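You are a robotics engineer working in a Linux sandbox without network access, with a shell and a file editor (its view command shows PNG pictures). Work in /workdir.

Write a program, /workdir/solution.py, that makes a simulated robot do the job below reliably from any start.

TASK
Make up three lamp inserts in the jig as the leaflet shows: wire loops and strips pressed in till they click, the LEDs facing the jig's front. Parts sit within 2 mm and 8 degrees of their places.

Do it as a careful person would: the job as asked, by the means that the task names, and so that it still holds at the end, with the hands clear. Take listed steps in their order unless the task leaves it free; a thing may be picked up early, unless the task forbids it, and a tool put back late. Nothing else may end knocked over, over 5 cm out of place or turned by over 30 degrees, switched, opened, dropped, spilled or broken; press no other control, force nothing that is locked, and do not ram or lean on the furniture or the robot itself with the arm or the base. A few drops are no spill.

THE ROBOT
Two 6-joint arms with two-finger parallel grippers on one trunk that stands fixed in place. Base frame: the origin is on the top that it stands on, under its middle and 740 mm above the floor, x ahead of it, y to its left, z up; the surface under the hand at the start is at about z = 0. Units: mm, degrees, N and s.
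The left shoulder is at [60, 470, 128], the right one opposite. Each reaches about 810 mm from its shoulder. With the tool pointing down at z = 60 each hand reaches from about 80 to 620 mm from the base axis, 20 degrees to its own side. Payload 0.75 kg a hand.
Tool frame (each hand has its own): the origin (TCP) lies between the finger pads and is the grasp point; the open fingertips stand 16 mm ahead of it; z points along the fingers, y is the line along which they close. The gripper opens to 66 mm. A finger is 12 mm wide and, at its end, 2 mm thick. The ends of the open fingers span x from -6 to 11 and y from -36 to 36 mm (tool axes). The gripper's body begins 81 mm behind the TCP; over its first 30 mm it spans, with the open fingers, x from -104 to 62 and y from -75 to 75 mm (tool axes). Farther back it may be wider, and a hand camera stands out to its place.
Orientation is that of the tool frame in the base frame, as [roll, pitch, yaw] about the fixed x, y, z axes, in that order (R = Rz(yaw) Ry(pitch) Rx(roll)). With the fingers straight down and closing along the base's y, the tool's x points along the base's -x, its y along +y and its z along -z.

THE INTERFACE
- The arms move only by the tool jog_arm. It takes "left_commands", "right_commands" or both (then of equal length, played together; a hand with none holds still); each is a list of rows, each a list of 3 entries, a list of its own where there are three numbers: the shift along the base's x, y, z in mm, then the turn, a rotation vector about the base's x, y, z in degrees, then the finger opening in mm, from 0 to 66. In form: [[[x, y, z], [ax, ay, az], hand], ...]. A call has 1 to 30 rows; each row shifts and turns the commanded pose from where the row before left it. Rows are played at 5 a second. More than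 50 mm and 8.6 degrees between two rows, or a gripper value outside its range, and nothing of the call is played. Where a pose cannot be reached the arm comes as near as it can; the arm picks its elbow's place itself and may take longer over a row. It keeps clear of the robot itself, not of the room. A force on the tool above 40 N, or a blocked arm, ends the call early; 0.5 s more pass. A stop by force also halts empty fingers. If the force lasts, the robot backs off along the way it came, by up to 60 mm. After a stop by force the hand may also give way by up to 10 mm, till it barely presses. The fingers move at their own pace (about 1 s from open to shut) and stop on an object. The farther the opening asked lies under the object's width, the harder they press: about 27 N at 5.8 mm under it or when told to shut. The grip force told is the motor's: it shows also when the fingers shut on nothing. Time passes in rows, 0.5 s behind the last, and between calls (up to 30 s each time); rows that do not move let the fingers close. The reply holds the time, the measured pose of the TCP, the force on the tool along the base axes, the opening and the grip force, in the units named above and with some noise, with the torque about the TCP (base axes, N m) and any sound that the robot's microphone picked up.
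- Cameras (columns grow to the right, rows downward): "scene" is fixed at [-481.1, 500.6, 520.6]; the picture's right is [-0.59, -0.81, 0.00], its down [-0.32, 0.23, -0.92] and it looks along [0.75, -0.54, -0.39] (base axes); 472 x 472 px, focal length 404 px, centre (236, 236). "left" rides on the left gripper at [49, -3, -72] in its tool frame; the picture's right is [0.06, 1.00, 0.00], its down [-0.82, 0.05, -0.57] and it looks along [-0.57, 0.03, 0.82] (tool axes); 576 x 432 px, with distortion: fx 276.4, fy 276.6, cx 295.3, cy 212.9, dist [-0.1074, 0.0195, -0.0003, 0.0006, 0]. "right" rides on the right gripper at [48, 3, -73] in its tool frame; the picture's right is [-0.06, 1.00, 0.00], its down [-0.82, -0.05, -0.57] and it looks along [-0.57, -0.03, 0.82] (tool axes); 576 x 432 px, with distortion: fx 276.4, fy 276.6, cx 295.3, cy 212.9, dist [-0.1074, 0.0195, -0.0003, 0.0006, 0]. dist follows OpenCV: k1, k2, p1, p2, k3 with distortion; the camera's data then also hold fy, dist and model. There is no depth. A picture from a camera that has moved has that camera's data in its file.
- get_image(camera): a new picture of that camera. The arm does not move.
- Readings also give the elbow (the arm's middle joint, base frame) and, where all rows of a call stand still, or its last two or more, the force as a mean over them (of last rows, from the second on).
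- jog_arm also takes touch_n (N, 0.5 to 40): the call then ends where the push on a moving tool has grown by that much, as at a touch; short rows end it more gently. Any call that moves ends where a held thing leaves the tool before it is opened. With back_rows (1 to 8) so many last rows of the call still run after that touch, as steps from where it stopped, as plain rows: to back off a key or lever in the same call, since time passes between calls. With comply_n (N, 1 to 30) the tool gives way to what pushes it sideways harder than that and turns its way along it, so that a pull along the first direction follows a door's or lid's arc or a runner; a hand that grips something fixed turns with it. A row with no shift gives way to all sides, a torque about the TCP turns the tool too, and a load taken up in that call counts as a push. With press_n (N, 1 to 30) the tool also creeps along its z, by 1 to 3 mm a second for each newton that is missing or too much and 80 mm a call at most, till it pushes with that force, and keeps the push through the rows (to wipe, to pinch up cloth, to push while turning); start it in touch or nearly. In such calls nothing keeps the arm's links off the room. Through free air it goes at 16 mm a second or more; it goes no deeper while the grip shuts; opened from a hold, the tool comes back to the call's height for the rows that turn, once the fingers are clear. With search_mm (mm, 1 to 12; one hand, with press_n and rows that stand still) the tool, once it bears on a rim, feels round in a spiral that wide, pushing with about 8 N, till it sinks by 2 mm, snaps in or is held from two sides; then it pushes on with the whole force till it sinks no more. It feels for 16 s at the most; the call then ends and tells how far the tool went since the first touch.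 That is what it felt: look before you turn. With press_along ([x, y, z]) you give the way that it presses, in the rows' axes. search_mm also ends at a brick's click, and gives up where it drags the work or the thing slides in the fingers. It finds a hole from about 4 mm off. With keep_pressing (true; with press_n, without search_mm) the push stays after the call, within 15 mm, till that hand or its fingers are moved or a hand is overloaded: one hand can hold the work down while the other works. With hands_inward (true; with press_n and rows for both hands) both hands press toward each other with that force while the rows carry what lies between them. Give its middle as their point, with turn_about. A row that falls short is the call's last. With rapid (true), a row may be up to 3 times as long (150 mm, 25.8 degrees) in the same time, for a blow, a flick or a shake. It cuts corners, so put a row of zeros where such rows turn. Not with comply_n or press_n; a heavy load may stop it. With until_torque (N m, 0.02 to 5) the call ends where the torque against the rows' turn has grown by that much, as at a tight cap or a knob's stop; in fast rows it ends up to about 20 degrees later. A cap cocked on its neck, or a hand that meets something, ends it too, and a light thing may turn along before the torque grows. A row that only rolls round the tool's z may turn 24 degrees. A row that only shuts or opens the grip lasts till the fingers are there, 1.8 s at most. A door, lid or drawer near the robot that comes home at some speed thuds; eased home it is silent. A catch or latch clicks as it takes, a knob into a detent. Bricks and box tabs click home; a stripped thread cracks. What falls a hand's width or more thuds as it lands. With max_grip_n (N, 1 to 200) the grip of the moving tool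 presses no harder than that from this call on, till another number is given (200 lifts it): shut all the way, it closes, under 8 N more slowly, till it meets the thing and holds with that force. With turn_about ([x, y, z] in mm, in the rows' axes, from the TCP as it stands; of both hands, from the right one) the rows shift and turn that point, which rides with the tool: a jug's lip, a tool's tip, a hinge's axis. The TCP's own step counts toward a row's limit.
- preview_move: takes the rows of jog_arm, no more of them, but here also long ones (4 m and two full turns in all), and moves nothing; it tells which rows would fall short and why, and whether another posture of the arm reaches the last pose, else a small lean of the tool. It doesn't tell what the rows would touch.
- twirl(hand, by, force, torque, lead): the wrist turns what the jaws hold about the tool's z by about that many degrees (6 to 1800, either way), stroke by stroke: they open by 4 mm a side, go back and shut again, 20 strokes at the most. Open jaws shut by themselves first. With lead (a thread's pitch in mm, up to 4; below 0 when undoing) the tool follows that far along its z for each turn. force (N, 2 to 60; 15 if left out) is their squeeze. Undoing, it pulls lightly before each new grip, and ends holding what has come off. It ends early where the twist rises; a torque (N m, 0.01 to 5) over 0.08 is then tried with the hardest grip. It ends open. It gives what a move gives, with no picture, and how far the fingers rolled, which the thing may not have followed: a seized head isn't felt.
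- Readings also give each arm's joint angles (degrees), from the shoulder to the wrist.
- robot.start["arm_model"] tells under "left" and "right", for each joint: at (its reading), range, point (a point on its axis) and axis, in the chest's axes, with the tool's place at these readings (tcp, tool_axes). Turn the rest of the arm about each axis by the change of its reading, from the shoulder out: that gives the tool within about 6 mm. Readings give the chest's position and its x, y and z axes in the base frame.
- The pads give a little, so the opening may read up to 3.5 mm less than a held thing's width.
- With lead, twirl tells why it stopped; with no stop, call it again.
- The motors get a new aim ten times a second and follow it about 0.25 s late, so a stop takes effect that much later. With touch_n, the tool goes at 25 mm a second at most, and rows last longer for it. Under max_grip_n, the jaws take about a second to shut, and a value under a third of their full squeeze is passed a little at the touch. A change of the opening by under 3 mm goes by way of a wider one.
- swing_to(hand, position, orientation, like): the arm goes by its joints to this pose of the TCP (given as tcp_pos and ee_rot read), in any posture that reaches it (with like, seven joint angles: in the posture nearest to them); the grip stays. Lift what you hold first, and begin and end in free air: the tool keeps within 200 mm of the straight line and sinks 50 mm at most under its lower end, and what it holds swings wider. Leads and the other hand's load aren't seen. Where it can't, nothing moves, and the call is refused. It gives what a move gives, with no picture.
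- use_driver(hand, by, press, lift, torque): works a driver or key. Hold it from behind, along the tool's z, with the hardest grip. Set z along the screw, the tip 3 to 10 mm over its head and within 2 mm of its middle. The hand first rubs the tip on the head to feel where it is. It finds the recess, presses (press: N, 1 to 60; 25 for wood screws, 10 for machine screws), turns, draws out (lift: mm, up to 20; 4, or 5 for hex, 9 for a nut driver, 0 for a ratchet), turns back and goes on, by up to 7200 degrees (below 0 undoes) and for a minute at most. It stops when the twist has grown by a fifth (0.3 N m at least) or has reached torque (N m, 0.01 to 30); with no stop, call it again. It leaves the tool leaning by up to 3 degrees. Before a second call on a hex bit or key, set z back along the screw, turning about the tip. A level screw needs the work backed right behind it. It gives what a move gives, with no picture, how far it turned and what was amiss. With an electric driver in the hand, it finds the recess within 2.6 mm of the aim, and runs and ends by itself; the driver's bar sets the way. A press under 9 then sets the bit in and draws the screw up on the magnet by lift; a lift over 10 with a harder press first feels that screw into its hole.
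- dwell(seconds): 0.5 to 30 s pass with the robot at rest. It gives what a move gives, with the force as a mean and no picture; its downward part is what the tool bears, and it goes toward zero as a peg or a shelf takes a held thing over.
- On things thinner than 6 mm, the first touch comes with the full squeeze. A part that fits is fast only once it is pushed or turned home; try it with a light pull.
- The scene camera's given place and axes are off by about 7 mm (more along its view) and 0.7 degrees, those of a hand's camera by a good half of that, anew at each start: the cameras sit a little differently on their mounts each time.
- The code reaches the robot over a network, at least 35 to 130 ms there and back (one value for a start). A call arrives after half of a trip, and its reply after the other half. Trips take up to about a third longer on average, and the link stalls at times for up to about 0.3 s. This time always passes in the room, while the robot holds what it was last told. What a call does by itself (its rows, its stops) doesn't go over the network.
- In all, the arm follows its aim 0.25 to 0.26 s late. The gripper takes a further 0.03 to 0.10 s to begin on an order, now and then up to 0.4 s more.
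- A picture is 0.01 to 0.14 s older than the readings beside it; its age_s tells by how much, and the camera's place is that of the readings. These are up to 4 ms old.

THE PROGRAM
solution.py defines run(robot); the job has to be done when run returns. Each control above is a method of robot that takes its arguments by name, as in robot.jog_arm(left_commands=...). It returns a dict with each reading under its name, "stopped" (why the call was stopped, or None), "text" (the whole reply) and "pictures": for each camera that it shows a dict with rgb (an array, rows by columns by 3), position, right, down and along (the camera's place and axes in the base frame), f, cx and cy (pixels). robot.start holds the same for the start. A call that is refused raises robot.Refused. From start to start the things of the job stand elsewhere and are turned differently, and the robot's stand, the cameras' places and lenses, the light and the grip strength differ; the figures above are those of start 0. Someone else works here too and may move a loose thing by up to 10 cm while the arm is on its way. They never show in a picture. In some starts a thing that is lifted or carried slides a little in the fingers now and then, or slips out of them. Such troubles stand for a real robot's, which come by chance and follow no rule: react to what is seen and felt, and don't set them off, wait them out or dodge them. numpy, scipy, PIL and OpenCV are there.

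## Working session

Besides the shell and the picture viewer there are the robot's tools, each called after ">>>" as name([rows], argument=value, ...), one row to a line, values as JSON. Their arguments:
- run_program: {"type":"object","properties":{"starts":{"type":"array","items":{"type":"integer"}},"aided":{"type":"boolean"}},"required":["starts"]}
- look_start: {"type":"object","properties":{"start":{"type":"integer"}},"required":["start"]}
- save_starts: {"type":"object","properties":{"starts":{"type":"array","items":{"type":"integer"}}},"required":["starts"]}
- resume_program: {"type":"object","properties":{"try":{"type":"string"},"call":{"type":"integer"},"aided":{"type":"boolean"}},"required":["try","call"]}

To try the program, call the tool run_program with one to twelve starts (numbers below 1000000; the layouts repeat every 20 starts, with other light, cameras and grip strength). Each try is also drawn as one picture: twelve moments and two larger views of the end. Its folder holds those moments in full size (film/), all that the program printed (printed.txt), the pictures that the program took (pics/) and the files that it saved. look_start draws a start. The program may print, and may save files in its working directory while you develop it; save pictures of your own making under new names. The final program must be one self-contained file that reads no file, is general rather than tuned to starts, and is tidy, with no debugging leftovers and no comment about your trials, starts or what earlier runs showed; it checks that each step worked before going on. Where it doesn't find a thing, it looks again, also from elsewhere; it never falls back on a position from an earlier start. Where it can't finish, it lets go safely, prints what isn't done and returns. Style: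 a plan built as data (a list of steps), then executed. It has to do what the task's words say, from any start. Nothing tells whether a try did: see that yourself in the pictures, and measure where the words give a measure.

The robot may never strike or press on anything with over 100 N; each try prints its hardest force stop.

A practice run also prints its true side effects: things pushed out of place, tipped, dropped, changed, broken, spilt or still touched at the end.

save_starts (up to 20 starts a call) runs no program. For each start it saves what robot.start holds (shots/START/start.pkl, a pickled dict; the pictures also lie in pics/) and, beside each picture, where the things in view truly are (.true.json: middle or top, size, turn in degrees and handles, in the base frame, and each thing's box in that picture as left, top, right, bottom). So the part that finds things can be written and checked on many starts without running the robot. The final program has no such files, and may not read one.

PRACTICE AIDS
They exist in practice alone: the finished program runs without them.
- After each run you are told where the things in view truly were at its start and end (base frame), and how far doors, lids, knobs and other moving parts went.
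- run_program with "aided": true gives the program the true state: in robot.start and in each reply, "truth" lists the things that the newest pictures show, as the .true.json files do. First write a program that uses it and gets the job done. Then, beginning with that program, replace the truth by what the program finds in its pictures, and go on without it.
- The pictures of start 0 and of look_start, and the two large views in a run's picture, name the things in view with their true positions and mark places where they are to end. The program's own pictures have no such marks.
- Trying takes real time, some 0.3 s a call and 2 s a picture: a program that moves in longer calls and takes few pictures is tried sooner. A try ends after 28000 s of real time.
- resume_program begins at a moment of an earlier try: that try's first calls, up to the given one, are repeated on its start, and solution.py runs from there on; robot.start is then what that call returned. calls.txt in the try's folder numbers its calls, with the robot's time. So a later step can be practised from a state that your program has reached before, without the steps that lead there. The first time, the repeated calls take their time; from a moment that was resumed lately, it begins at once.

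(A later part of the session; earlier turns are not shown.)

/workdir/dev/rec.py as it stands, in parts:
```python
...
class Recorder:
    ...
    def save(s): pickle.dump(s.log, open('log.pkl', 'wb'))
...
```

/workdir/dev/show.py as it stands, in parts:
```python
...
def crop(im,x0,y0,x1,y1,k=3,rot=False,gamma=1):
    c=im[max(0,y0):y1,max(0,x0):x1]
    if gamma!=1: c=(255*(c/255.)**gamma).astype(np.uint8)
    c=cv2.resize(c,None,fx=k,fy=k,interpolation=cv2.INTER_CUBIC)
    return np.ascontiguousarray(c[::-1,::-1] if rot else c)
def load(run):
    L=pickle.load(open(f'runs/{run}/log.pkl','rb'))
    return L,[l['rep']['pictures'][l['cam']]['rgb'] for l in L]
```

```bash
cd /workdir; cat src/g_arm.py src/j_grasps.py
```

```text
# ---------------------------------------------------------------- moving an arm

SIGNS = {"left": np.array([-1, 1, 1, -1, 1, -1]), "right": np.ones(6)}
SCATTER = np.array([0.1, 0.1, 0.16, 0.1, 0.1, 0.0])
SAG = np.array([0, 0.12, 0.16, 0.19, 0, 0])
STIFFNESS = np.array([0.75, 4.6, 3.96, 0.175, 0.65, 0.18])
MOST_BIAS = np.array([0.5, 0.8, 1.3, 0.7, 0.6, 0.6])
WIDE, TIP = 66.0, np.array([3.65, 0.0, 16.0])
JOINT_SETS = np.array(list(itertools.product((0, 1), repeat=6)))[1:]


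class Trouble(Exception):
    """A step didn't go as it should."""


class Cramped(Trouble):
    """There is no room for a move."""


def tool_in(reply, side):
    return pose(reply[side + "_tcp_pos"], Rotation.from_euler("xyz", reply[side + "_ee_rot"], degrees=True).as_matrix())


def joints_in(reply, side):
    """The joint angles that agree best with the told angles and the told pose, which are both rounded."""
    told = np.delete(reply[side + "_joint angles"], 2) * SIGNS[side]
    tool, rough, weights = tool_in(reply, side), forward(side, told), np.repeat([20.0, 15.0], 3)
    effect = jacobian(side, told) * weights[:, None]
    off = np.r_[tool[:3, 3] - rough[:3, 3], turn_of(tool[:3, :3] @ rough[:3, :3].T)] * weights
    return told + np.linalg.solve(effect.T @ effect + 900 * np.eye(6), effect.T @ off)


class Posture:
    """An arm at one moment. `read` holds the joint angles that the motors tell, `joints` those taken for true."""

    def __init__(self, belief, side, depends, read):
        self.belief, self.side, self.depends = belief, side, depends
        self.note(read)

    def note(self, read):
        self.read, self.levers = read, jacobian(self.side, read)[2]

    def offsets(self, levers):
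        constant, sag = self.belief.mean[self.depends].reshape(2, 6)
        return constant + sag * levers

    def as_read(self, joints):
        return joints - self.offsets(jacobian(self.side, joints)[2])

    @property
    def joints(self):
        return self.read + self.offsets(self.levers)

    @property
    def at(self):
        return forward(self.side, self.joints)


class Arm(Posture):
    """One arm. Each joint comes to rest `droop` degrees short of its aim, give or take the `play` of its friction.

    To the list `sounds` it adds 1 for each part that is heard to click in, and -1 for each that pops out.
    The set `adrift` names the arms whose aims aren't known, since a stop of one changes those of both.
    """

    def __init__(self, robot, belief, sounds, adrift, side):
        super().__init__(belief, side, belief.add([1.2] * 6 + [0, 0.03, 0.04, 0.08, 0.08, 0]), joints_in(robot.start, side))
        self.robot, self.sounds, self.adrift = robot, sounds, adrift
        self.opening, self.bias, self.grasp = WIDE, np.zeros(6), None
        self.take(robot.start)
        self.aim, self.last_look, self.sent = self.read, self.read, None
        mount = inv(tool_in(robot.start, side)) @ View(robot.start["pictures"][side]).read
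        self.camera = Frame(belief, mount, (5, 5, 5, 0.4, 0.4, 0.4), self)
        self.pinch = Frame(belief, pose(TIP), np.zeros(6), self)

    @property
    def play(self):
        return np.array([0.28, 0.1 + 0.06 * abs(self.levers[1]), 0.44, 0.15, 0.11, 0.2])

    @property
    def droop(self):
        return self.bias + SAG * self.levers

    def note_droop(self, sense, gain):
        """Learns from the last move, in which each joint went up (1), down (-1) or stayed (0)."""
        lead = self.aim - self.read - self.droop
        lead = lead - np.where(sense == 0, np.clip(lead, -self.play, self.play), sense * self.play)
        self.bias = np.clip(self.bias + gain * lead, -MOST_BIAS, MOST_BIAS)

    def take(self, reply):
        DEBUG(9, "heard None None", setattr(self, "reply", reply))
        self.note(joints_in(reply, self.side))
        self.width = reply[self.side + "_gripper_width"]
        self.sounds += [-1 if sound == "pop" else 1 for sound in re.findall("snap|click|pop", str(reply.get("heard")))]
        DEBUG(1 if reply.get("heard") or reply["stopped"] else 9, "heard", reply.get("heard"), reply["stopped"])
        if reply["stopped"] or "out of reach" in reply["text"]:
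            self.aim = self.read + self.droop
            self.adrift.update(SHOULDER)
            raise Trouble(f"the {self.side} arm was stopped: {reply['stopped'] or 'out of reach'}")

    def call(self, control, **arguments):
        try:
            return getattr(self.robot, control)(**arguments)
        except self.robot.Refused as refusal:
            raise Trouble(f"{control} was refused: {refusal}") from None

    def steady(self):
        """Gives an arm that is adrift its aim anew."""
        if self.side in self.adrift:
            self.adrift.remove(self.side)
            self.sent, tool = forward(self.side, self.read), forward(self.side, self.aim)
            angles = Rotation.from_matrix(tool[:3, :3]).as_euler("xyz", degrees=True)
            with contextlib.suppress(self.robot.Refused):
                reply = self.robot.swing_to(hand=self.side, position=tool[:3, 3].tolist(), orientation=angles.tolist(),
                                            like=np.insert(self.aim * SIGNS[self.side], 2, 0).tolist())
                self.sent = tool
                self.take(reply)

    def send(self, aims):
        """Plays one row for each of these joint aims. The robot rounds rows, so each makes up for the last one's rounding."""
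        self.steady()
        for first in range(0, len(aims), 30):
            part, rows, sent = np.array(aims[first:first + 30]), [], self.sent
            for tool in forward(self.side, part):
                shift, spin = np.round((tool - sent)[:3, 3], 1), np.round(turn_of(tool[:3, :3] @ sent[:3, :3].T), 2)
                sent = pose(sent[:3, 3] + shift, turn(spin) @ sent[:3, :3])
                rows.append([shift.tolist(), spin.tolist(), float(self.opening)])
            reply = self.call("jog_arm", **{self.side + "_commands": rows})
            self.aim, self.sent = part[-1], sent
            self.take(reply)

    def follow(self, path, pace=1.0):
        """Goes along a path of true joint angles that begins where the arm is, starting and ending gently."""
        path = between(path, 3.0)
        goal = self.as_read(path[-1]) + self.bias + SAG * jacobian(self.side, path[-1])[2]
        shift = np.linspace(self.read + self.droop - path[0], goal - path[-1], len(path))
        play, aims = self.play, [self.aim]
        slack = np.clip(self.aim - self.read - self.droop, -play, play)
        for step, target in zip(np.diff(path, axis=0), (path + shift)[1:]):
            slack = np.clip(slack + 6 * step, -play, play)
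            aims.append(target + slack)
        tools = forward(self.side, np.array(aims))
        shifts = np.linalg.norm(np.diff(tools[:, :3, 3], axis=0), axis=1)
        turns = np.linalg.norm(np.diff(tools[:, :3, :3], axis=0), axis=(1, 2)) * np.degrees(1) / np.sqrt(2)
        gone = np.r_[0, np.cumsum(np.maximum(shifts / 44, turns / 8) / pace + 1e-9)]
        speeds = np.ones(2) * 0.35
        while speeds.sum() < gone[-1]:
            count = np.arange(1, len(speeds) + 2)
            speeds = np.minimum(1, 0.35 * np.minimum(count, count[::-1]))
        marks = np.cumsum(speeds) * gone[-1] / speeds.sum()
        aims = np.stack([np.interp(marks, gone, angles) for angles in np.transpose(aims)], 1)
        self.arrive(aims, slack)
        self.note_droop(np.sign(slack) * (np.abs(path[-1] - path[max(len(path) - 10, 0)]) > 3 * play), 0.5)

    def arrive(self, aims, slack):
        """The robot ignores a very small change of its aim, so the last row is made to roll the tool a little."""
        aims, sense = np.array(aims), 1 if slack[5] >= 0 else -1
        aims[-1, 5] += sense * self.play[5] - slack[5]
        aims[-2, 5] = aims[-1, 5] - sense * max(1.3, sense * (aims[-1, 5] - aims[-2, 5]))
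        self.send(aims)

    def glide(self, tool, pace=0.4):
        """Goes straight to a pose of the tool."""
        here = self.at
        shift, spin = tool[:3, 3] - here[:3, 3], turn_of(tool[:3, :3] @ here[:3, :3].T)
        tools = [pose(here[:3, 3] + shift * share, turn(spin * share) @ here[:3, :3]) for share in np.linspace(0, 1, 9)]
        path = inverse(self.side, np.array(tools))
        if in_range(path).min() < min(in_range(path[0]), 0) - 4 or np.abs(np.diff(path, axis=0)).max() > 25:
            raise Trouble(f"the {self.side} arm can't go straight on")
        self.follow(path, pace)

    def error(self, tool, point):
        here = self.at
        return np.r_[apply(tool, point) - apply(here, point), turn_of(tool[:3, :3] @ here[:3, :3].T)]

    def advance(self, steps, free=True):
        """Turns the joints by small angles. Those that are to stay are aimed at the middle of their play."""
        before, slack = self.read, np.sign(steps) * self.play
        aim = self.read + self.droop + steps + slack
        self.arrive([(self.aim + aim) / 2, aim], slack)
        if free:
            self.note_droop(np.sign(self.read - before) * (np.abs(self.read - before) > 0.08), 0.3)
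        DEBUG(2, "      dq", steps, "got", self.read - before, "bias", self.bias)

    def steps_for(self, move, point, tolerance):
        """Joint turns for a small move of a point of the tool. Each joint that turns adds scatter, so few do."""
        effect = jacobian(self.side, self.joints, point) / tolerance[:, None]
        wanted, effects = move / tolerance, effect * JOINT_SETS[:, None]
        steps = np.linalg.solve(effects.transpose(0, 2, 1) @ effects + 0.05 * np.eye(6), (wanted @ effects)[..., None])[..., 0]
        scatter = SCATTER * JOINT_SETS * np.linalg.norm(effect, axis=0)
        return steps[np.argmin(np.square(steps @ effect.T - wanted).sum(1) + 0.6 * np.square(scatter).sum(1))]

    def shoulder_turn(self, joints, point, height):
        """The turn of the shoulder alone that raises a point of the tool by that much."""
        return np.eye(6)[1] * height / jacobian(self.side, joints, point)[2, 1]

    def settle(self, tool, point, tolerance, tries=8):
        """Brings a point of the tool to where it is in that pose, unless something is in the way."""
        if norm(self.error(tool, point)[:3]) > 12:
            self.glide(tool, 0.3)
        bias, gaps = self.bias, []
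        while np.abs((off := self.error(tool, point)) / tolerance).max() > 1 and len(gaps) < tries:
            DEBUG(2, "    step", off)
            gaps.append(norm(off[:3]))
            if len(gaps) > 3 and min(gaps[-4:]) > max(3.5, 0.75 * gaps[-4]):
                self.bias = bias
                raise Trouble(f"something is in the {self.side} hand's way")
            self.advance(self.steps_for(off, point, tolerance))
        DEBUG(2, "   settled", off, len(gaps))

    def push(self, steps, force, point):
        """Turns the joints by small angles and has a point of the tool push with about that force beyond."""
        bearing = np.degrees(force @ jacobian(self.side, self.joints, point)[:3]) / 1000 / STIFFNESS
        slack = np.sign(steps) * self.play
        aim = self.read + self.droop + steps + slack + bearing
        self.arrive([(self.aim + aim) / 2, aim], slack)

    def set_opening(self, opening):
        self.opening = opening
        self.send([self.aim])

    def photo(self):
        self.steady()
        return Photo(self, self.call("get_image", camera=self.side)["pictures"][self.side])


class Photo(View):
    """A view from the camera of an arm at rest. Its pose follows what is learnt about the arm later on."""

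    def __init__(self, arm, shot):
        super().__init__(shot)
        self.arm, self.width, self.inside = arm, arm.width, self.usable
        self.posture, self.depends = Posture(arm.belief, arm.side, arm.depends, arm.read), arm.camera.depends
        self.hide()

    @property
    def at(self):
        return self.posture.at @ self.arm.camera.local

    def hide(self, bodies=()):
        """Leaves out the pixels that the hand's own fingers cover, and those of these (shape, pose) pairs."""
        self.usable, camera = self.inside, inv(self.at)
        for shape, at, margin in [(finger_shape(self.width), self.posture.at, 3), *((*body, 5) for body in bodies)]:
            hidden = rasterise(apply(camera @ at, shape.quads), self.f, self.centre, *self.size)[0] >= 0
            self.usable = self.usable & (cv2.dilate(hidden.astype(np.uint8), np.ones((margin, margin), np.uint8)) == 0)

    @cached_property
    def features(self):
        """Maps of how much bluer than the table a pixel is, and whether it is pale or of the table's colour."""
        logs = np.log(np.maximum(cv2.GaussianBlur(self.image, (0, 0), 1.0), 0.02))
        sample = logs[::4, ::4][self.usable[::4, ::4]]
        tint = sample[:, 2] - sample[:, 0]
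        red, green, blue = np.moveaxis(logs - np.median(sample[tint <= np.percentile(tint, 25)], 0), -1, 0)
        tint = blue - red

        def ramp(values, none, full):
            return np.clip((values - none) / (full - none), 0, 1)

        maps = {"blue": ramp(tint, 0, 0.6), "wood": ramp(tint, 0.18, 0.1) * ramp(red, -0.6, -0.45),
                "pale": ramp(tint, 0.08, 0.24) * ramp(green - (red + blue) / 2, -0.13, -0.07) * ramp(blue, 0.05, 0.3)}
        return {name: np.where(self.usable, values, np.nan).astype(np.float32) for name, values in maps.items()}


# ---------------------------------------------------------------- choosing a hand and a grasp

STANDOFF = 35.0


class Grasp:
    """A pose of the tool in a part's frame, with the middle of the fingers' ends at `tip`.

    The tool leans about the line along which it closes; a positive lean puts its camera beneath.
    With a skew it comes at the part that much askew, and the fingers may turn the part as they shut.
    """

    def __init__(self, yaw, lean, tip, width, cost, skew=0):
        self.tool = pose(tip, turn(Z * yaw) @ turn(Y * -lean) @ DOWN) @ pose(-TIP)
        self.coming = flat(0, 0, 0, skew) @ self.tool
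        self.width, self.opening, self.skew, self.cost = width, width + 14 + 2 * (skew != 0), skew, cost + (skew / 5) ** 2

    def holds(self, width):
        return max(self.width - 3.5, 0.14 * self.width) < width < self.width + 1.5 + 0.25 * abs(self.skew)


class Handling:
    """How a part is held and put in.

    It meets its holder's funnel `mouth` mm above its seat and is through it at `throat`. It takes up to `push` N.
    """

    def __init__(self, grasps, lift, mouth, throat, push, clicks):
        self.grasps, self.costs = grasps, np.array([grasp.cost for grasp in grasps])
        self.lift, self.mouth, self.throat, self.push, self.clicks = lift, mouth, throat, push, clicks


def dip(lean):
    return 5 * abs(np.sin(np.radians(lean)))


SKEWS = (0, 12, -12, 20, -20)
# across the cap's tower, along it, and along its block: yaws, the lowest height of the fingers, width, cost and skews
CAP_HOLDS = [((90, 270), 14.2, 6.36, 0.2, SKEWS), ((0, 180), 14.2, 15.18, 2.0, SKEWS), ((0, 180), 6.0, 25.5, 0.0, (0,))]
HANDLING = {
    CAP: Handling([Grasp(yaw, lean, Z * (low + dip(lean)), width, ((lean - 5) / 25) ** 2 + cost, skew)
                   for yaws, low, width, cost, skews in CAP_HOLDS for yaw in yaws for skew in skews
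                   for lean in (*range(-50, 51, 10), 55, 60, 68)], 30, 6.5, 4.0, 6, False),
    LOOP: Handling([Grasp(yaw, lean, Z * 17.4, 1.9, ((lean - 15) / 20) ** 2)
                    for yaw in (90, 270) for lean in range(-30, 51, 5)], 30, 5.9, 4.1, 12, True),
    STRIP: Handling([Grasp(yaw, lean, turn(Z * yaw) @ (2.5, 0, height), 1.8,
                           ((lean - 60) / 15) ** 2 + ((height - 50) / 20) ** 2)
                     for yaw in (90, 270) for lean in range(60, 77, 4) for height in range(48, 80, 5)], 40, 8.5, 6.5, 12, True)}
# an overturned cap is held across its disc, from the side
BY_RIM = Handling([Grasp(yaw, lean, Z * 1.9 + turn(Z * yaw) @ turn(Y * -lean) @ Z * -4.5, 42.0,
                         (abs(lean) - 60) / 8 + (lean < 0))
                   for side in (0, 180) for yaw in range(side - 60, side + 61, 10)
                   for lean in (*range(60, 141, 10), *range(-140, -59, 10))], 30, 6.5, 4.0, 6, False)
STOWING = {LOOP: (LOOP_RACK, Handling([], 30, 5.3, 4.3, 6, False)), STRIP: (STRIP_RACK, Handling([], 40, 29.7, 27.0, 6, False))}


def backed(tool, distance):
    return tool @ pose(-Z * distance)


def effort(bench, arm, handling, at, part=None):
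    """How awkward each grasp is for an arm, to take a part or to leave one at a pose; infinite where it won't do."""
    tools = at @ np.array([grasp.coming if part else grasp.tool for grasp in handling.grasps])
    joints = inverse(arm.side, np.array([tools, pose(Z * handling.lift) @ tools, backed(tools, STANDOFF)]))
    margin = np.where(np.ptp(joints, axis=0).max(1) < 50, in_range(joints).min(0), -1)
    for inset in bench.inside(part):
        margin[[inset.kind is STRIP or grasp.width < 20 for grasp in handling.grasps]] = -1
    near = [thing for thing in bench.things if thing.kind is not LEAFLET and norm((thing.at - at)[:2, 3]) < 30]
    obstacles = np.concatenate([bench.obstacles([part, *near, *map(bench.held, bench.arms.values())]), [TABLE]])
    openings, gap = np.array([grasp.opening for grasp in handling.grasps]), np.full(len(tools), -1.0)
    for opening in np.unique(openings[margin > 0]):
        these = (margin > 0) & (openings == opening)
        gap[these] = Room(arm.side, obstacles, hand_boxes(opening)).clearance(joints[:, these]).reshape(3, -1).min(0)
    cost = (np.square(np.maximum(0, 14 - margin) / 7) + np.square(np.maximum(0, 16 - gap) / 5)
            + np.square(np.maximum(0, 62 - joints[0, :, 2]) / 12))
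    return np.where(gap > 2, cost, np.inf)


class Way:
    """An arm and a grasp that take a part to a pose."""

    def __init__(self, cost, arm, part, grasp, goal):
        self.cost, self.arm, self.part, self.grasp, self.goal = cost, arm, part, grasp, goal


def likeness(grasps, others):
    """For each grasp, how many of the others come from much the same direction."""
    turns = np.array([grasp.coming[:3, :3] for grasp in grasps])
    return sum(np.exp(10 * ((turns * other.coming[:3, :3]).sum((1, 2)) - 3)) for other in others)


def choose(bench, parts, goals, extras=None, handling=None):
    """The least awkward way to take one of these parts to one of these poses, each of which may have an extra cost."""
    handling, ways = handling or HANDLING[parts[0].kind], []
    grasps, extras = handling.grasps, np.zeros(len(goals)) if extras is None else extras
    for arm in bench.arms.values():
        leaving = [effort(bench, arm, handling, goal) + extra for goal, extra in zip(goals, extras)]
        for part in parts:
            taking = effort(bench, arm, handling, part.at, part) + handling.costs + 4 * likeness(grasps, part.misses)
            ways += [Way(cost.min(), arm, part, grasps[cost.argmin()], goal) for cost, goal in zip(taking + leaving, goals)]
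    return min(ways, key=lambda way: way.cost)


def free_spots(bench):
    """Places on the table near the jig with room for a cap and a hand."""
    jig, taken = bench.all(JIG)[0].at[:3, 3], covered(bench.obstacles(), 55)
    places = GRID[::12, ::12][~taken[::12, ::12]]
    return sorted(places, key=lambda place: norm(place - jig - (-110, 150, 0)))[:8]


def choose_stopover(bench, caps, goal):
    """The least awkward way to take a cap to a free spot, from which a new grasp takes it on to a pose."""
    spots = [flat(*place, yaw) for place in free_spots(bench) for yaw in range(0, 360, 45)]
    leaving = {arm: effort(bench, arm, HANDLING[CAP], goal) + HANDLING[CAP].costs for arm in bench.arms.values()}
    onward = [min((effort(bench, arm, HANDLING[CAP], spot) + cost).min() for arm, cost in leaving.items()) for spot in spots]
    return choose(bench, caps, spots, onward)


def choose_spot(bench, arm):
    """A pose on a free spot in which an arm can leave what it holds.

    If the grasp doesn't let a cap stand, it is tipped so little that it settles on its base; or else it is left on its tower,
    with its top toward the arm, which suits the next grasp.
    """
    part = bench.held(arm)
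    tool = inv(part.at) @ arm.at
    tilts = [turn(tool[:3, 1] * tip) for tip in (*range(-60, 61, 10), 135, -135)]
    spots = np.array([flat(*place, yaw) @ pose(-Z * (part.kind.shape.corners @ tilt[2]).min(), tilt)
                      for place in free_spots(bench) for yaw in range(0, 360, 30) for tilt in tilts])
    postures = inverse(arm.side, np.array([spots, pose(Z * 35) @ spots]) @ tool)
    room = Room(arm.side, [*bench.obstacles([part]), TABLE], hand_boxes(arm.grasp.opening))
    gap = room.clearance(postures).reshape(2, -1).min(0)
    ease = np.minimum(gap, 12) / 2 + np.minimum(in_range(postures).min(0), 12) / 4
    outward = (spots[:, :2, 2] * (spots[:, :2, 3] - SHOULDER[arm.side][:2])).sum(1) / 100
    cost = np.where(spots[:, 2, 2] > 0, 10 * (1 - spots[:, 2, 2]), 12 + outward) - ease
    DEBUG(1, "spot", np.degrees(np.arccos(spots[np.where(gap > 2, cost, 99 - gap).argmin()][2, 2])), gap[np.where(gap > 2, cost, 99 - gap).argmin()])
    return spots[np.where(gap > 2, cost, 99 - gap).argmin()]
```

```bash
cd /workdir; cat dev/exp.sh dev/build.sh dev/final.sh; cat dev/drop.py; cp solution.py dev/solution_harness_038.py; cat > solution.py <<'E'
import numpy as np
from PIL import Image
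def run(robot):
    print(robot.start['text'])
    for c in ('scene','left','right'):
        r=robot.get_image(camera=c)
        Image.fromarray(r['pictures'][c]['rgb']).save(f'my_{c}.png')
    print(robot.dwell(seconds=1)['text'])
E
```

```text
#!/bin/bash
cd /workdir; { cat src/*.py; echo; echo "LAST, LOUD, RESUME = 99, ${2:-0}, '${3}'"; cat dev/harness.py dev/$1; } > solution.py; python3 -m py_compile solution.py
#!/bin/bash
# build.sh LAST LOUD [RESUME]
cd /workdir; { cat src/*.py; echo; echo "LAST, LOUD, RESUME = ${1:-99}, ${2:-0}, '${3}'"; cat dev/harness.py; } > solution.py; python3 -m py_compile solution.py
#!/bin/bash
cd /workdir; cat src/*.py | grep -vE '^\s*DEBUG\(' > solution.py; python3 -m py_compile solution.py; python3 dev/lint.py solution.py
def experiment(robot):
    chance = np.random.default_rng(int(abs(robot.start['left_tcp_pos'][0] * 1000 + robot.start['right_tcp_pos'][1] * 77)))
    send, state = Arm.send, dict(drops=0, step=None)
    def dropping(self, aims):
        held = BENCH.held(self) if 'BENCH' in globals() else None
        done = sum(c.home for c in BENCH.all(CAP)) if held else 0
        if held and held.kind is CAP and len(aims) > 9 and state['drops'] <= done:
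            state['drops'] += 1
            k = int(len(aims) * chance.uniform(*SPAN))
            send(self, aims[:max(k, 1)])
            DEBUG(0, 'DROP from', held.at[:3, 3], 'tilt', np.degrees(np.arccos(held.at[2, 2])), 'jig', BENCH.all(JIG)[0].at[:2, 3])
            for o in (self.grasp.width + 14, 0):
                self.opening = o
                with contextlib.suppress(Trouble): send(self, [self.aim])
            raise Trouble('dropped for practice')
        send(self, aims)
    Arm.send = dropping
    real_run(robot)
SPAN = (0.25, 1.0)
LAST = 4
Fit.tries = 8
```

>>> resume_program(try="038_start147", call=276)

```text
start 147: the program ran to its end; ended at 390 s after 4 calls; force stops 0; side effects: ins strip1 is still touched; ins strip1 does not stay where it was left; picture: runs/039_start147/film.png
truly, at the start (base frame, mm): switch cap middle [338.0, 368.0, 11.0], turned -137.0 degrees; switch cap middle [107.0, 269.0, 11.0], turned -2.0 degrees; switch cap middle [190.0, 153.0, 11.0], turned -69.0 degrees; wire loop middle [289.0, -229.0, 24.0], turned -90.0 degrees; light strip middle [417.0, 348.0, 156.0], turned 180.0 degrees; wire loop middle [341.0, -229.0, 24.0], turned -90.0 degrees; light strip middle [417.0, 290.0, 156.0], turned 180.0 degrees; wire loop middle [341.0, -274.0, 24.0], turned -90.0 degrees; wire loop middle [341.0, -321.0, 24.0], turned -90.0 degrees; light strip middle [417.0, 232.0, 156.0], turned 180.0 degrees; led stick middle [407.0, -532.0, 44.0], turned -90.0 degrees; battery middle [363.0, -532.0, 35.0], turned -90.0 degrees; led stick middle [407.0, -580.0, 44.0], turned -90.0 degrees; battery middle [363.0, -580.0, 35.0], turned -90.0 degrees; insert leaflet middle [547.0, -48.0, 133.0], turned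 -89.0 degrees; led stick middle [407.0, -628.0, 44.0], turned -90.0 degrees
truly, at the end (base frame, mm): switch cap middle [317.0, 0.0, 23.0], turned -178.0 degrees; switch cap middle [316.0, 90.0, 23.0], turned 178.0 degrees; switch cap middle [317.0, -90.0, 23.0], turned 179.0 degrees; wire loop middle [307.0, -1.0, 28.0], turned 2.0 degrees; wire loop middle [331.0, 90.0, 28.0], turned 2.0 degrees; light strip middle [318.0, -44.0, 127.0], turned 166.0 degrees; wire loop middle [331.0, 0.0, 28.0], turned 2.0 degrees; wire loop middle [307.0, -89.0, 28.0], turned 0.0 degrees; light strip middle [414.0, 290.0, 156.0], turned -180.0 degrees; wire loop middle [307.0, 90.0, 28.0], turned -3.0 degrees; wire loop middle [331.0, -90.0, 28.0], turned 0.0 degrees; light strip middle [417.0, 232.0, 156.0], turned 180.0 degrees; insert leaflet middle [547.0, -48.0, 133.0], turned -89.0 degrees; white knob middle [270.0, -510.0, 8.0], turned -90.0 degrees; battery middle [363.0, -532.0, 35.0], turned -90.0 degrees; led stick middle [407.0, -532.0, 44.0], turned -90.0 degrees
time_s: 388.2
left_tcp_pos: [329.6, -24.7, 151.7]
left_ee_rot: [178.0, 68.0, 89.0]
left_ft_force: [-2.5, -1.6, 16.5]
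left_moment: [-0.14, -0.84, -0.01]
left_gripper_width: 6.5
left_finger_force: 29.3
left_joint angles: [49.3, 19.6, 0.0, 103.5, 97.4, 36.5, -117.2]
left_elbow: [162.2, 351.0, 391.0]
right_tcp_pos: [273.1, -124.6, 109.0]
right_ee_rot: [-176.1, 49.3, -145.1]
right_ft_force: [1.8, 4.9, -2.3]
right_moment: [0.06, 0.05, -0.17]
right_gripper_width: 65.6
right_finger_force: 0.1
right_joint angles: [73.2, -1.7, 0.0, 131.1, -73.7, 32.9, 99.0]
right_elbow: [74.9, -421.9, 429.9]
left joints allow a turn about the tool's z of: [60.0, -290.0]
chest position: [0.2, 0.0, 128.0]
chest axes: [[1.0, 0.0, 0.0002], [0.0, 1.0, 0.0], [-0.0002, 0.0, 1.0]]
time_s: 390.4
left_tcp_pos: [328.4, -24.1, 150.2]
left_ee_rot: [180.0, 67.8, 90.8]
left_ft_force: [-4.3, -0.8, 16.1]
left_mean force: [-3.98, -0.58, 15.47]
left_moment: [-0.28, -0.71, 0.01]
left_gripper_width: 7.1
left_finger_force: 28.8
left_joint angles: [49.3, 19.7, 0.0, 103.7, 97.1, 36.7, -116.4]
left_elbow: [162.0, 350.9, 390.0]
right_tcp_pos: [273.0, -124.8, 108.9]
right_ee_rot: [-176.1, 49.3, -145.0]
right_ft_force: [1.2, 4.7, -1.9]
right_mean force: [1.56, 5.0, -2.01]
right_moment: [0.05, 0.04, -0.12]
right_gripper_width: 65.6
right_finger_force: 0.1
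right_joint angles: [73.2, -1.7, 0.0, 131.2, -73.7, 32.9, 99.0]
right_elbow: [74.9, -421.9, 429.9]
chest position: [0.2, 0.0, 128.0]
chest axes: [[1.0, 0.0, 0.0002], [0.0, 1.0, 0.0], [-0.0002, 0.0, 1.0]]
```

```bash
cd /workdir; python3 - <<'E'
from PIL import Image
ims=[Image.open(f'runs/039_start147/my_{c}.png') for c in ('scene','left','right')]
ims[0]=ims[0].crop((150,100,400,350)).resize((750,750),Image.LANCZOS)
W=Image.new('RGB',(750+576,864))
W.paste(ims[0],(0,0)); W.paste(ims[1],(750,0)); W.paste(ims[2],(750,432)); W.save('view/a.png')
E
```

```text
(no output)
```

View /workdir/view/a.png

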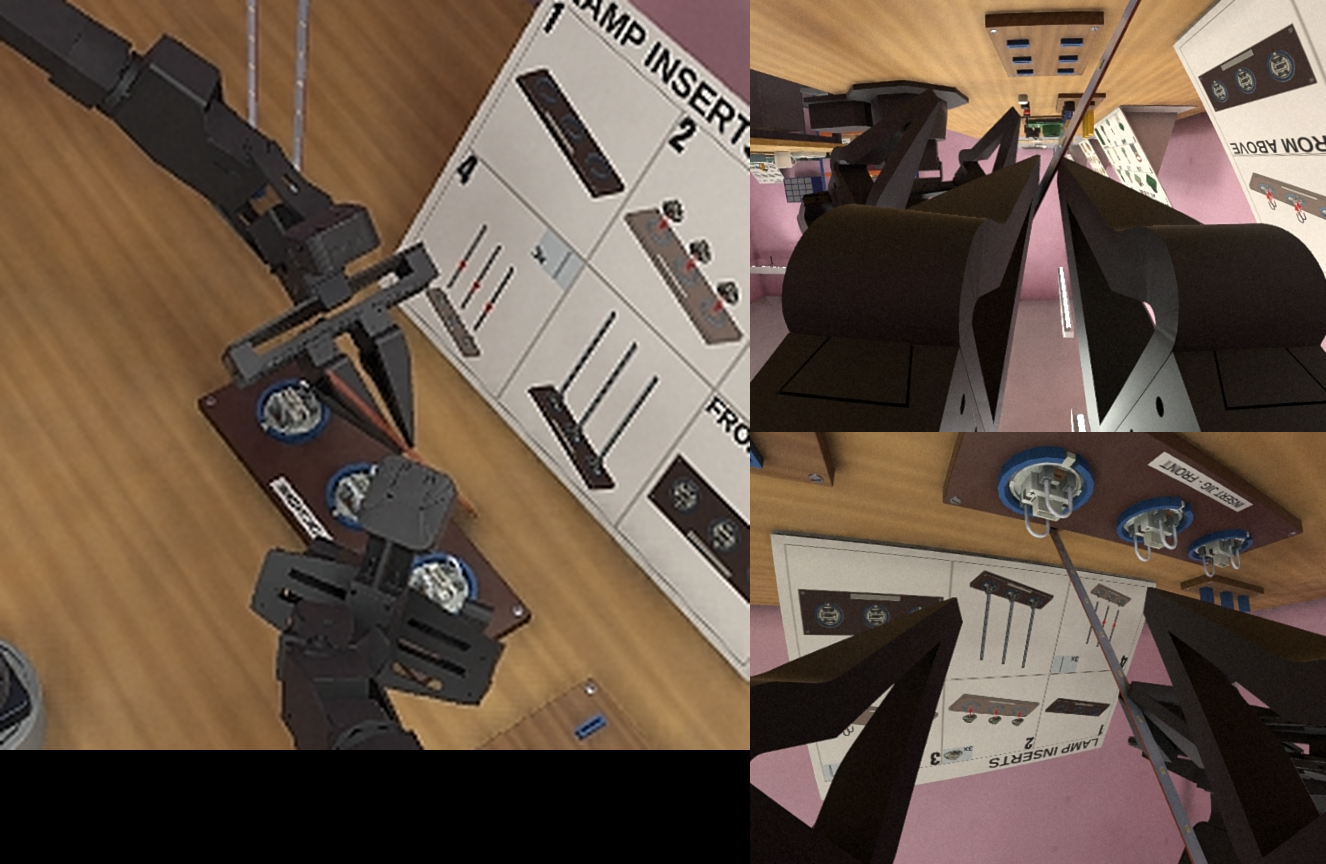

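```bash
cd /workdir; python3 - <<'E'
import pickle
L,M=pickle.load(open('runs/038_start147/log.pkl','rb'))
rows=L[276][1]['left_commands']
open('solution.py','w').write(f'''
import numpy as np
from PIL import Image
ROWS={rows}
def run(robot):
    for i in range(0,21,3):
        r=robot.jog_arm(left_commands=ROWS[i:i+3])
        print(i,r['time_s'],r['stopped'],r['left_tcp_pos'],r['left_ee_rot'],r['left_gripper_width'],r['left_finger_force'],r['left_ft_force'],r.get('heard'))
        for c in ('scene','left','right'):
            Image.fromarray(robot.get_image(camera=c)['pictures'][c]['rgb']).save(f'my_{{c}}_{{i}}.png')
''')
E
```

```text
(no output)
```

>>> resume_program(try="038_start147", call=275)

```text
start 147: the program ran to its end; ended at 395 s after 28 calls; force stops 0; side effects: ins strip1 is still touched; ins strip1 does not stay where it was left; picture: runs/040_start147/film.png
truly, at the start (base frame, mm): switch cap middle [338.0, 368.0, 11.0], turned -137.0 degrees; switch cap middle [107.0, 269.0, 11.0], turned -2.0 degrees; switch cap middle [190.0, 153.0, 11.0], turned -69.0 degrees; wire loop middle [289.0, -229.0, 24.0], turned -90.0 degrees; light strip middle [417.0, 348.0, 156.0], turned 180.0 degrees; wire loop middle [341.0, -229.0, 24.0], turned -90.0 degrees; light strip middle [417.0, 290.0, 156.0], turned 180.0 degrees; wire loop middle [341.0, -274.0, 24.0], turned -90.0 degrees; wire loop middle [341.0, -321.0, 24.0], turned -90.0 degrees; light strip middle [417.0, 232.0, 156.0], turned 180.0 degrees; led stick middle [407.0, -532.0, 44.0], turned -90.0 degrees; battery middle [363.0, -532.0, 35.0], turned -90.0 degrees; led stick middle [407.0, -580.0, 44.0], turned -90.0 degrees; battery middle [363.0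, -580.0, 35.0], turned -90.0 degrees; insert leaflet middle [547.0, -48.0, 133.0], turned -89.0 degrees; led stick middle [407.0, -628.0, 44.0], turned -90.0 degrees
truly, at the end (base frame, mm): switch cap middle [317.0, 0.0, 23.0], turned -178.0 degrees; switch cap middle [316.0, 90.0, 23.0], turned 178.0 degrees; switch cap middle [317.0, -90.0, 23.0], turned 179.0 degrees; wire loop middle [307.0, -1.0, 28.0], turned 2.0 degrees; wire loop middle [331.0, 90.0, 28.0], turned 2.0 degrees; light strip middle [302.0, -47.0, 231.0], turned 172.0 degrees; wire loop middle [331.0, 0.0, 28.0], turned 2.0 degrees; wire loop middle [307.0, -89.0, 28.0], turned 0.0 degrees; light strip middle [417.0, 290.0, 156.0], turned 180.0 degrees; wire loop middle [307.0, 90.0, 28.0], turned -3.0 degrees; wire loop middle [331.0, -90.0, 28.0], turned 0.0 degrees; light strip middle [417.0, 232.0, 156.0], turned 180.0 degrees; insert leaflet middle [547.0, -48.0, 133.0], turned -89.0 degrees; white knob middle [270.0, -510.0, 8.0], turned -90.0 degrees; battery middle [363.0, -532.0, 35.0], turned -90.0 degrees; led stick middle [407.0, -532.0, 44.0], turned -90.0 degrees
0 383.1 None [404.0, 361.8, 204.8] [170.7, 63.2, 84.9] 0.7 28.9 [6.8, 0.7, -0.5] None
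3 385.1 None [367.4, 345.5, 319.9] [134.2, 52.1, 60.8] 0.7 28.7 [4.0, 2.4, 2.9] None
6 386.9 None [359.8, 291.5, 388.6] [116.2, 45.8, 43.5] 0.7 28.7 [-4.5, 1.3, -4.2] None
9 388.7 None [402.0, 171.1, 399.3] [112.3, 55.0, 32.3] 0.7 29.1 [-5.6, 3.5, -5.0] None
12 390.7 None [407.0, 43.3, 371.8] [116.9, 68.2, 33.5] 0.7 28.7 [-7.1, 5.9, -3.2] None
15 392.5 None [396.4, -0.6, 264.3] [125.6, 59.0, 41.5] 0.7 29.2 [1.1, -0.6, 2.8] None
18 394.5 None [345.0, -28.6, 160.2] [147.6, 57.8, 56.9] 0.7 28.7 [0.3, -1.0, 2.3] None
```

```bash
cd /workdir; python3 - <<'E'
import pickle
L,M=pickle.load(open('runs/038_start147/log.pkl','rb'))
rows=L[276][1]['left_commands']
open('solution.py','w').write(f'''
import numpy as np
from PIL import Image
ROWS={rows}
def run(robot):
    for i,j in ((0,15),):
        r=robot.jog_arm(left_commands=ROWS[i:j])
        print(i,r['time_s'],r['stopped'],r['left_tcp_pos'],r['left_ee_rot'],r['left_gripper_width'],r['left_finger_force'],r['left_ft_force'],r.get('heard'))
        for c in ('scene','left','right'):
            Image.fromarray(robot.get_image(camera=c)['pictures'][c]['rgb']).save(f'my_{{c}}_{{i}}.png')
''')
E
```

```text
(no output)
```

>>> resume_program(try="038_start147", call=275)

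```text
start 147: the program ran to its end; ended at 386 s after 4 calls; force stops 0; side effects: ins strip1 is still touched; picture: runs/041_start147/film.png
truly, at the start (base frame, mm): switch cap middle [338.0, 368.0, 11.0], turned -137.0 degrees; switch cap middle [107.0, 269.0, 11.0], turned -2.0 degrees; switch cap middle [190.0, 153.0, 11.0], turned -69.0 degrees; wire loop middle [289.0, -229.0, 24.0], turned -90.0 degrees; light strip middle [417.0, 348.0, 156.0], turned 180.0 degrees; wire loop middle [341.0, -229.0, 24.0], turned -90.0 degrees; light strip middle [417.0, 290.0, 156.0], turned 180.0 degrees; wire loop middle [341.0, -274.0, 24.0], turned -90.0 degrees; wire loop middle [341.0, -321.0, 24.0], turned -90.0 degrees; light strip middle [417.0, 232.0, 156.0], turned 180.0 degrees; led stick middle [407.0, -532.0, 44.0], turned -90.0 degrees; battery middle [363.0, -532.0, 35.0], turned -90.0 degrees; led stick middle [407.0, -580.0, 44.0], turned -90.0 degrees; battery middle [363.0, -580.0, 35.0], turned -90.0 degrees; insert leaflet middle [547.0, -48.0, 133.0], turned -89.0 degrees; led stick middle [407.0, -628.0, 44.0], turned -90.0 degrees
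truly, at the end (base frame, mm): switch cap middle [317.0, 0.0, 23.0], turned -178.0 degrees; switch cap middle [316.0, 90.0, 23.0], turned 178.0 degrees; switch cap middle [317.0, -90.0, 23.0], turned 179.0 degrees; wire loop middle [307.0, -1.0, 28.0], turned 2.0 degrees; wire loop middle [331.0, 90.0, 28.0], turned 2.0 degrees; light strip middle [366.0, 41.0, 443.0], turned -177.0 degrees; wire loop middle [331.0, 0.0, 28.0], turned 2.0 degrees; wire loop middle [307.0, -89.0, 28.0], turned 0.0 degrees; light strip middle [417.0, 290.0, 156.0], turned 180.0 degrees; wire loop middle [307.0, 90.0, 28.0], turned -3.0 degrees; wire loop middle [331.0, -90.0, 28.0], turned 0.0 degrees; light strip middle [417.0, 232.0, 156.0], turned 180.0 degrees; insert leaflet middle [547.0, -48.0, 133.0], turned -89.0 degrees; white knob middle [270.0, -510.0, 8.0], turned -90.0 degrees; battery middle [363.0, -532.0, 35.0], turned -90.0 degrees; led stick middle [407.0, -532.0, 44.0], turned -90.0 degrees
0 385.5 None [408.2, 41.4, 372.8] [117.3, 68.0, 33.4] 0.7 28.9 [-6.3, 4.7, -3.7] None
```

```bash
cd /workdir; sed -i 's/((0,15),)/((0,19),)/' solution.py
```

```text
(no output)
```

>>> resume_program(try="038_start147", call=275)

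```text
start 147: the program ran to its end; ended at 387 s after 4 calls; force stops 0; side effects: ins strip1 is still touched; ins strip1 does not stay where it was left; picture: runs/042_start147/film.png
truly, at the start (base frame, mm): switch cap middle [338.0, 368.0, 11.0], turned -137.0 degrees; switch cap middle [107.0, 269.0, 11.0], turned -2.0 degrees; switch cap middle [190.0, 153.0, 11.0], turned -69.0 degrees; wire loop middle [289.0, -229.0, 24.0], turned -90.0 degrees; light strip middle [417.0, 348.0, 156.0], turned 180.0 degrees; wire loop middle [341.0, -229.0, 24.0], turned -90.0 degrees; light strip middle [417.0, 290.0, 156.0], turned 180.0 degrees; wire loop middle [341.0, -274.0, 24.0], turned -90.0 degrees; wire loop middle [341.0, -321.0, 24.0], turned -90.0 degrees; light strip middle [417.0, 232.0, 156.0], turned 180.0 degrees; led stick middle [407.0, -532.0, 44.0], turned -90.0 degrees; battery middle [363.0, -532.0, 35.0], turned -90.0 degrees; led stick middle [407.0, -580.0, 44.0], turned -90.0 degrees; battery middle [363.0, -580.0, 35.0], turned -90.0 degrees; insert leaflet middle [547.0, -48.0, 133.0], turned -89.0 degrees; led stick middle [407.0, -628.0, 44.0], turned -90.0 degrees
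truly, at the end (base frame, mm): switch cap middle [317.0, 0.0, 23.0], turned -178.0 degrees; switch cap middle [316.0, 90.0, 23.0], turned 178.0 degrees; switch cap middle [317.0, -90.0, 23.0], turned 179.0 degrees; wire loop middle [307.0, -1.0, 28.0], turned 2.0 degrees; wire loop middle [331.0, 90.0, 28.0], turned 2.0 degrees; light strip middle [335.0, -23.0, 286.0], turned 175.0 degrees; wire loop middle [331.0, 0.0, 28.0], turned 2.0 degrees; wire loop middle [307.0, -89.0, 28.0], turned 0.0 degrees; light strip middle [417.0, 290.0, 156.0], turned 180.0 degrees; wire loop middle [307.0, 90.0, 28.0], turned -3.0 degrees; wire loop middle [331.0, -90.0, 28.0], turned 0.0 degrees; light strip middle [417.0, 232.0, 156.0], turned 180.0 degrees; insert leaflet middle [547.0, -48.0, 133.0], turned -89.0 degrees; white knob middle [270.0, -510.0, 8.0], turned -90.0 degrees; battery middle [363.0, -532.0, 35.0], turned -90.0 degrees; led stick middle [407.0, -532.0, 44.0], turned -90.0 degrees
0 386.3 None [390.7, -8.5, 220.7] [128.7, 54.4, 43.3] 0.7 28.9 [1.7, -0.9, 3.0] None
```

```bash
cd /workdir; sed -i 's/((0,19),)/((0,22),)/' solution.py
```

```text
(no output)
```

>>> resume_program(try="038_start147", call=275)

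```text
start 147: the program ran to its end; ended at 387 s after 4 calls; force stops 0; side effects: ins strip1 is still touched; ins strip1 does not stay where it was left; picture: runs/043_start147/film.png
truly, at the start (base frame, mm): switch cap middle [338.0, 368.0, 11.0], turned -137.0 degrees; switch cap middle [107.0, 269.0, 11.0], turned -2.0 degrees; switch cap middle [190.0, 153.0, 11.0], turned -69.0 degrees; wire loop middle [289.0, -229.0, 24.0], turned -90.0 degrees; light strip middle [417.0, 348.0, 156.0], turned 180.0 degrees; wire loop middle [341.0, -229.0, 24.0], turned -90.0 degrees; light strip middle [417.0, 290.0, 156.0], turned 180.0 degrees; wire loop middle [341.0, -274.0, 24.0], turned -90.0 degrees; wire loop middle [341.0, -321.0, 24.0], turned -90.0 degrees; light strip middle [417.0, 232.0, 156.0], turned 180.0 degrees; led stick middle [407.0, -532.0, 44.0], turned -90.0 degrees; battery middle [363.0, -532.0, 35.0], turned -90.0 degrees; led stick middle [407.0, -580.0, 44.0], turned -90.0 degrees; battery middle [363.0, -580.0, 35.0], turned -90.0 degrees; insert leaflet middle [547.0, -48.0, 133.0], turned -89.0 degrees; led stick middle [407.0, -628.0, 44.0], turned -90.0 degrees
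truly, at the end (base frame, mm): switch cap middle [317.0, 0.0, 23.0], turned -178.0 degrees; switch cap middle [316.0, 90.0, 23.0], turned 178.0 degrees; switch cap middle [317.0, -90.0, 23.0], turned 179.0 degrees; wire loop middle [307.0, -1.0, 28.0], turned 2.0 degrees; wire loop middle [331.0, 90.0, 28.0], turned 2.0 degrees; light strip middle [299.0, -45.0, 225.0], turned 173.0 degrees; wire loop middle [331.0, 0.0, 28.0], turned 2.0 degrees; wire loop middle [307.0, -89.0, 28.0], turned 0.0 degrees; light strip middle [417.0, 290.0, 156.0], turned 180.0 degrees; wire loop middle [307.0, 90.0, 28.0], turned -3.0 degrees; wire loop middle [331.0, -90.0, 28.0], turned 0.0 degrees; light strip middle [417.0, 232.0, 156.0], turned 180.0 degrees; insert leaflet middle [547.0, -48.0, 133.0], turned -89.0 degrees; white knob middle [270.0, -510.0, 8.0], turned -90.0 degrees; battery middle [363.0, -532.0, 35.0], turned -90.0 degrees; led stick middle [407.0, -532.0, 44.0], turned -90.0 degrees
0 386.9 None [336.5, -27.9, 152.0] [154.7, 60.2, 63.4] 0.7 28.9 [1.4, -1.0, 2.3] None
```

```bash
cd /workdir; ls runs | tail -4; sed -i 's/((0,22),)/((0,24),)/' solution.py; tail -8 solution.py
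```

```text
040_start147
041_start147
042_start147
043_start147
from PIL import Image
ROWS=[[[-5.6, 1.5, 10.7], [-0.41, 0.01, 1.15], 0.0], [[-6.9, 1.5, 29.9], [0.17, -1.84, 1.37], 0.0], [[-14.4, -5.3, 39.7], [0.59, -3.31, 0.72], 0.0], [[-8.9, -6.0, 38.1], [1.88, -6.69, 2.39], 0.0], [[-12.3, -5.8, 37.2], [1.5, -7.48, 2.37], 0.0], [[-17.1, -5.9, 36.6], [0.96, -7.57, 2.37], 0.0], [[-22.1, -5.6, 35.4], [0.42, -7.64, 2.31], 0.0], [[1.9, -14.5, 22.7], [-0.3, -4.5, -1.28], 0.0], [[18.1, -35.4, 18.6], [-1.91, -1.61, -5.38], 0.0], [[13.2, -39.3, 14.3], [-1.95, -1.22, -5.02], 0.0], [[16.3, -38.8, 2.0], [-3.09, 3.71, -1.66], 0.0], [[12.1, -42.1, -2.8], [-2.7, 4.12, -1.37], 0.0], [[6.2, -43.1, -6.1], [-2.18, 4.13, -1.28], 0.0], [[0.8, -43.0, -8.7], [-1.74, 4.1, -1.2], 0.0], [[-4.5, -42.3, -11.1], [-1.34, 4.03, -1.12], 0.0], [[-3.9, -24.4, -27.6], [1.31, 1.32, -0.29], 0.0], [[-0.2, -9.6, -42.9], [3.96, -2.94, 0.52], 0.0], [[-3.6, -7.0, -43.2], [4.35, -2.97, 0.02], 0.0], [[-9.0, -7.4, -42.4], [4.33, -2.2, -0.83], 0.0], [[-17.2, -8.4, -31.1], [1.9, 5.3, -0.56], 0.0], [[-24.7, -11.8, -32.7], [2.04, 5.71, -1.52], 0.0], [[-12.4, -0.2, -8.1], [-0.5, 4.35, 0.39], 0.0], [[1.0, 2.9, -8.4], [-1.39, 6.38, 3.09], 0.0], [[2.1, 8.5, -16.4], [0.13, 4.3, 1.93], 0.0], [[1.0, 4.5, -7.7], [-0.02, 3.31, 1.59], 0.0]]
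def run(robot):
    for i,j in ((0,24),):
        r=robot.jog_arm(left_commands=ROWS[i:j])
        print(i,r['time_s'],r['stopped'],r['left_tcp_pos'],r['left_ee_rot'],r['left_gripper_width'],r['left_finger_force'],r['left_ft_force'],r.get('heard'))
        for c in ('scene','left','right'):
            Image.fromarray(robot.get_image(camera=c)['pictures'][c]['rgb']).save(f'my_{c}_{i}.png')
```

>>> resume_program(try="038_start147", call=275)

```text
start 147: the program ran to its end; ended at 388 s after 4 calls; force stops 0; side effects: ins strip1 is still touched; picture: runs/044_start147/film.png
truly, at the start (base frame, mm): switch cap middle [338.0, 368.0, 11.0], turned -137.0 degrees; switch cap middle [107.0, 269.0, 11.0], turned -2.0 degrees; switch cap middle [190.0, 153.0, 11.0], turned -69.0 degrees; wire loop middle [289.0, -229.0, 24.0], turned -90.0 degrees; light strip middle [417.0, 348.0, 156.0], turned 180.0 degrees; wire loop middle [341.0, -229.0, 24.0], turned -90.0 degrees; light strip middle [417.0, 290.0, 156.0], turned 180.0 degrees; wire loop middle [341.0, -274.0, 24.0], turned -90.0 degrees; wire loop middle [341.0, -321.0, 24.0], turned -90.0 degrees; light strip middle [417.0, 232.0, 156.0], turned 180.0 degrees; led stick middle [407.0, -532.0, 44.0], turned -90.0 degrees; battery middle [363.0, -532.0, 35.0], turned -90.0 degrees; led stick middle [407.0, -580.0, 44.0], turned -90.0 degrees; battery middle [363.0, -580.0, 35.0], turned -90.0 degrees; insert leaflet middle [547.0, -48.0, 133.0], turned -89.0 degrees; led stick middle [407.0, -628.0, 44.0], turned -90.0 degrees
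truly, at the end (base frame, mm): switch cap middle [317.0, 0.0, 23.0], turned -178.0 degrees; switch cap middle [316.0, 90.0, 23.0], turned 178.0 degrees; switch cap middle [317.0, -90.0, 23.0], turned 179.0 degrees; wire loop middle [307.0, -1.0, 28.0], turned 2.0 degrees; wire loop middle [331.0, 90.0, 28.0], turned 2.0 degrees; light strip middle [313.0, -35.0, 203.0], turned 178.0 degrees; wire loop middle [331.0, 0.0, 28.0], turned 2.0 degrees; wire loop middle [307.0, -89.0, 28.0], turned 0.0 degrees; light strip middle [417.0, 290.0, 156.0], turned 180.0 degrees; wire loop middle [307.0, 90.0, 28.0], turned -3.0 degrees; wire loop middle [331.0, -90.0, 28.0], turned 0.0 degrees; light strip middle [417.0, 232.0, 156.0], turned 180.0 degrees; insert leaflet middle [547.0, -48.0, 133.0], turned -89.0 degrees; white knob middle [270.0, -510.0, 8.0], turned -90.0 degrees; battery middle [363.0, -532.0, 35.0], turned -90.0 degrees; led stick middle [407.0, -532.0, 44.0], turned -90.0 degrees
0 387.3 None [334.6, -18.3, 127.5] [176.3, 64.4, 87.4] 0.7 28.9 [0.9, -1.4, 2.5] None
```

```bash
cd /workdir; sed -i 's/((0,24),)/((0,25),)/' solution.py
```

```text
(no output)
```

>>> resume_program(try="038_start147", call=275)

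```text
start 147: the program ran to its end; ended at 388 s after 4 calls; force stops 0; side effects: ins strip1 is still touched; picture: runs/045_start147/film.png
truly, at the start (base frame, mm): switch cap middle [338.0, 368.0, 11.0], turned -137.0 degrees; switch cap middle [107.0, 269.0, 11.0], turned -2.0 degrees; switch cap middle [190.0, 153.0, 11.0], turned -69.0 degrees; wire loop middle [289.0, -229.0, 24.0], turned -90.0 degrees; light strip middle [417.0, 348.0, 156.0], turned 180.0 degrees; wire loop middle [341.0, -229.0, 24.0], turned -90.0 degrees; light strip middle [417.0, 290.0, 156.0], turned 180.0 degrees; wire loop middle [341.0, -274.0, 24.0], turned -90.0 degrees; wire loop middle [341.0, -321.0, 24.0], turned -90.0 degrees; light strip middle [417.0, 232.0, 156.0], turned 180.0 degrees; led stick middle [407.0, -532.0, 44.0], turned -90.0 degrees; battery middle [363.0, -532.0, 35.0], turned -90.0 degrees; led stick middle [407.0, -580.0, 44.0], turned -90.0 degrees; battery middle [363.0, -580.0, 35.0], turned -90.0 degrees; insert leaflet middle [547.0, -48.0, 133.0], turned -89.0 degrees; led stick middle [407.0, -628.0, 44.0], turned -90.0 degrees
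truly, at the end (base frame, mm): switch cap middle [317.0, 0.0, 23.0], turned -178.0 degrees; switch cap middle [316.0, 90.0, 23.0], turned 178.0 degrees; switch cap middle [317.0, -90.0, 23.0], turned 179.0 degrees; wire loop middle [307.0, -1.0, 28.0], turned 2.0 degrees; wire loop middle [331.0, 90.0, 28.0], turned 2.0 degrees; light strip middle [319.0, -30.0, 196.0], turned 180.0 degrees; wire loop middle [331.0, 0.0, 28.0], turned 2.0 degrees; wire loop middle [307.0, -89.0, 28.0], turned 0.0 degrees; light strip middle [417.0, 290.0, 156.0], turned 180.0 degrees; wire loop middle [307.0, 90.0, 28.0], turned -3.0 degrees; wire loop middle [331.0, -90.0, 28.0], turned 0.0 degrees; light strip middle [417.0, 232.0, 156.0], turned 180.0 degrees; insert leaflet middle [547.0, -48.0, 133.0], turned -89.0 degrees; white knob middle [270.0, -510.0, 8.0], turned -90.0 degrees; battery middle [363.0, -532.0, 35.0], turned -90.0 degrees; led stick middle [407.0, -532.0, 44.0], turned -90.0 degrees
0 387.5 None [336.1, -13.5, 119.9] [-176.1, 64.4, 96.3] 0.7 28.9 [0.8, -1.5, 2.5] None
```

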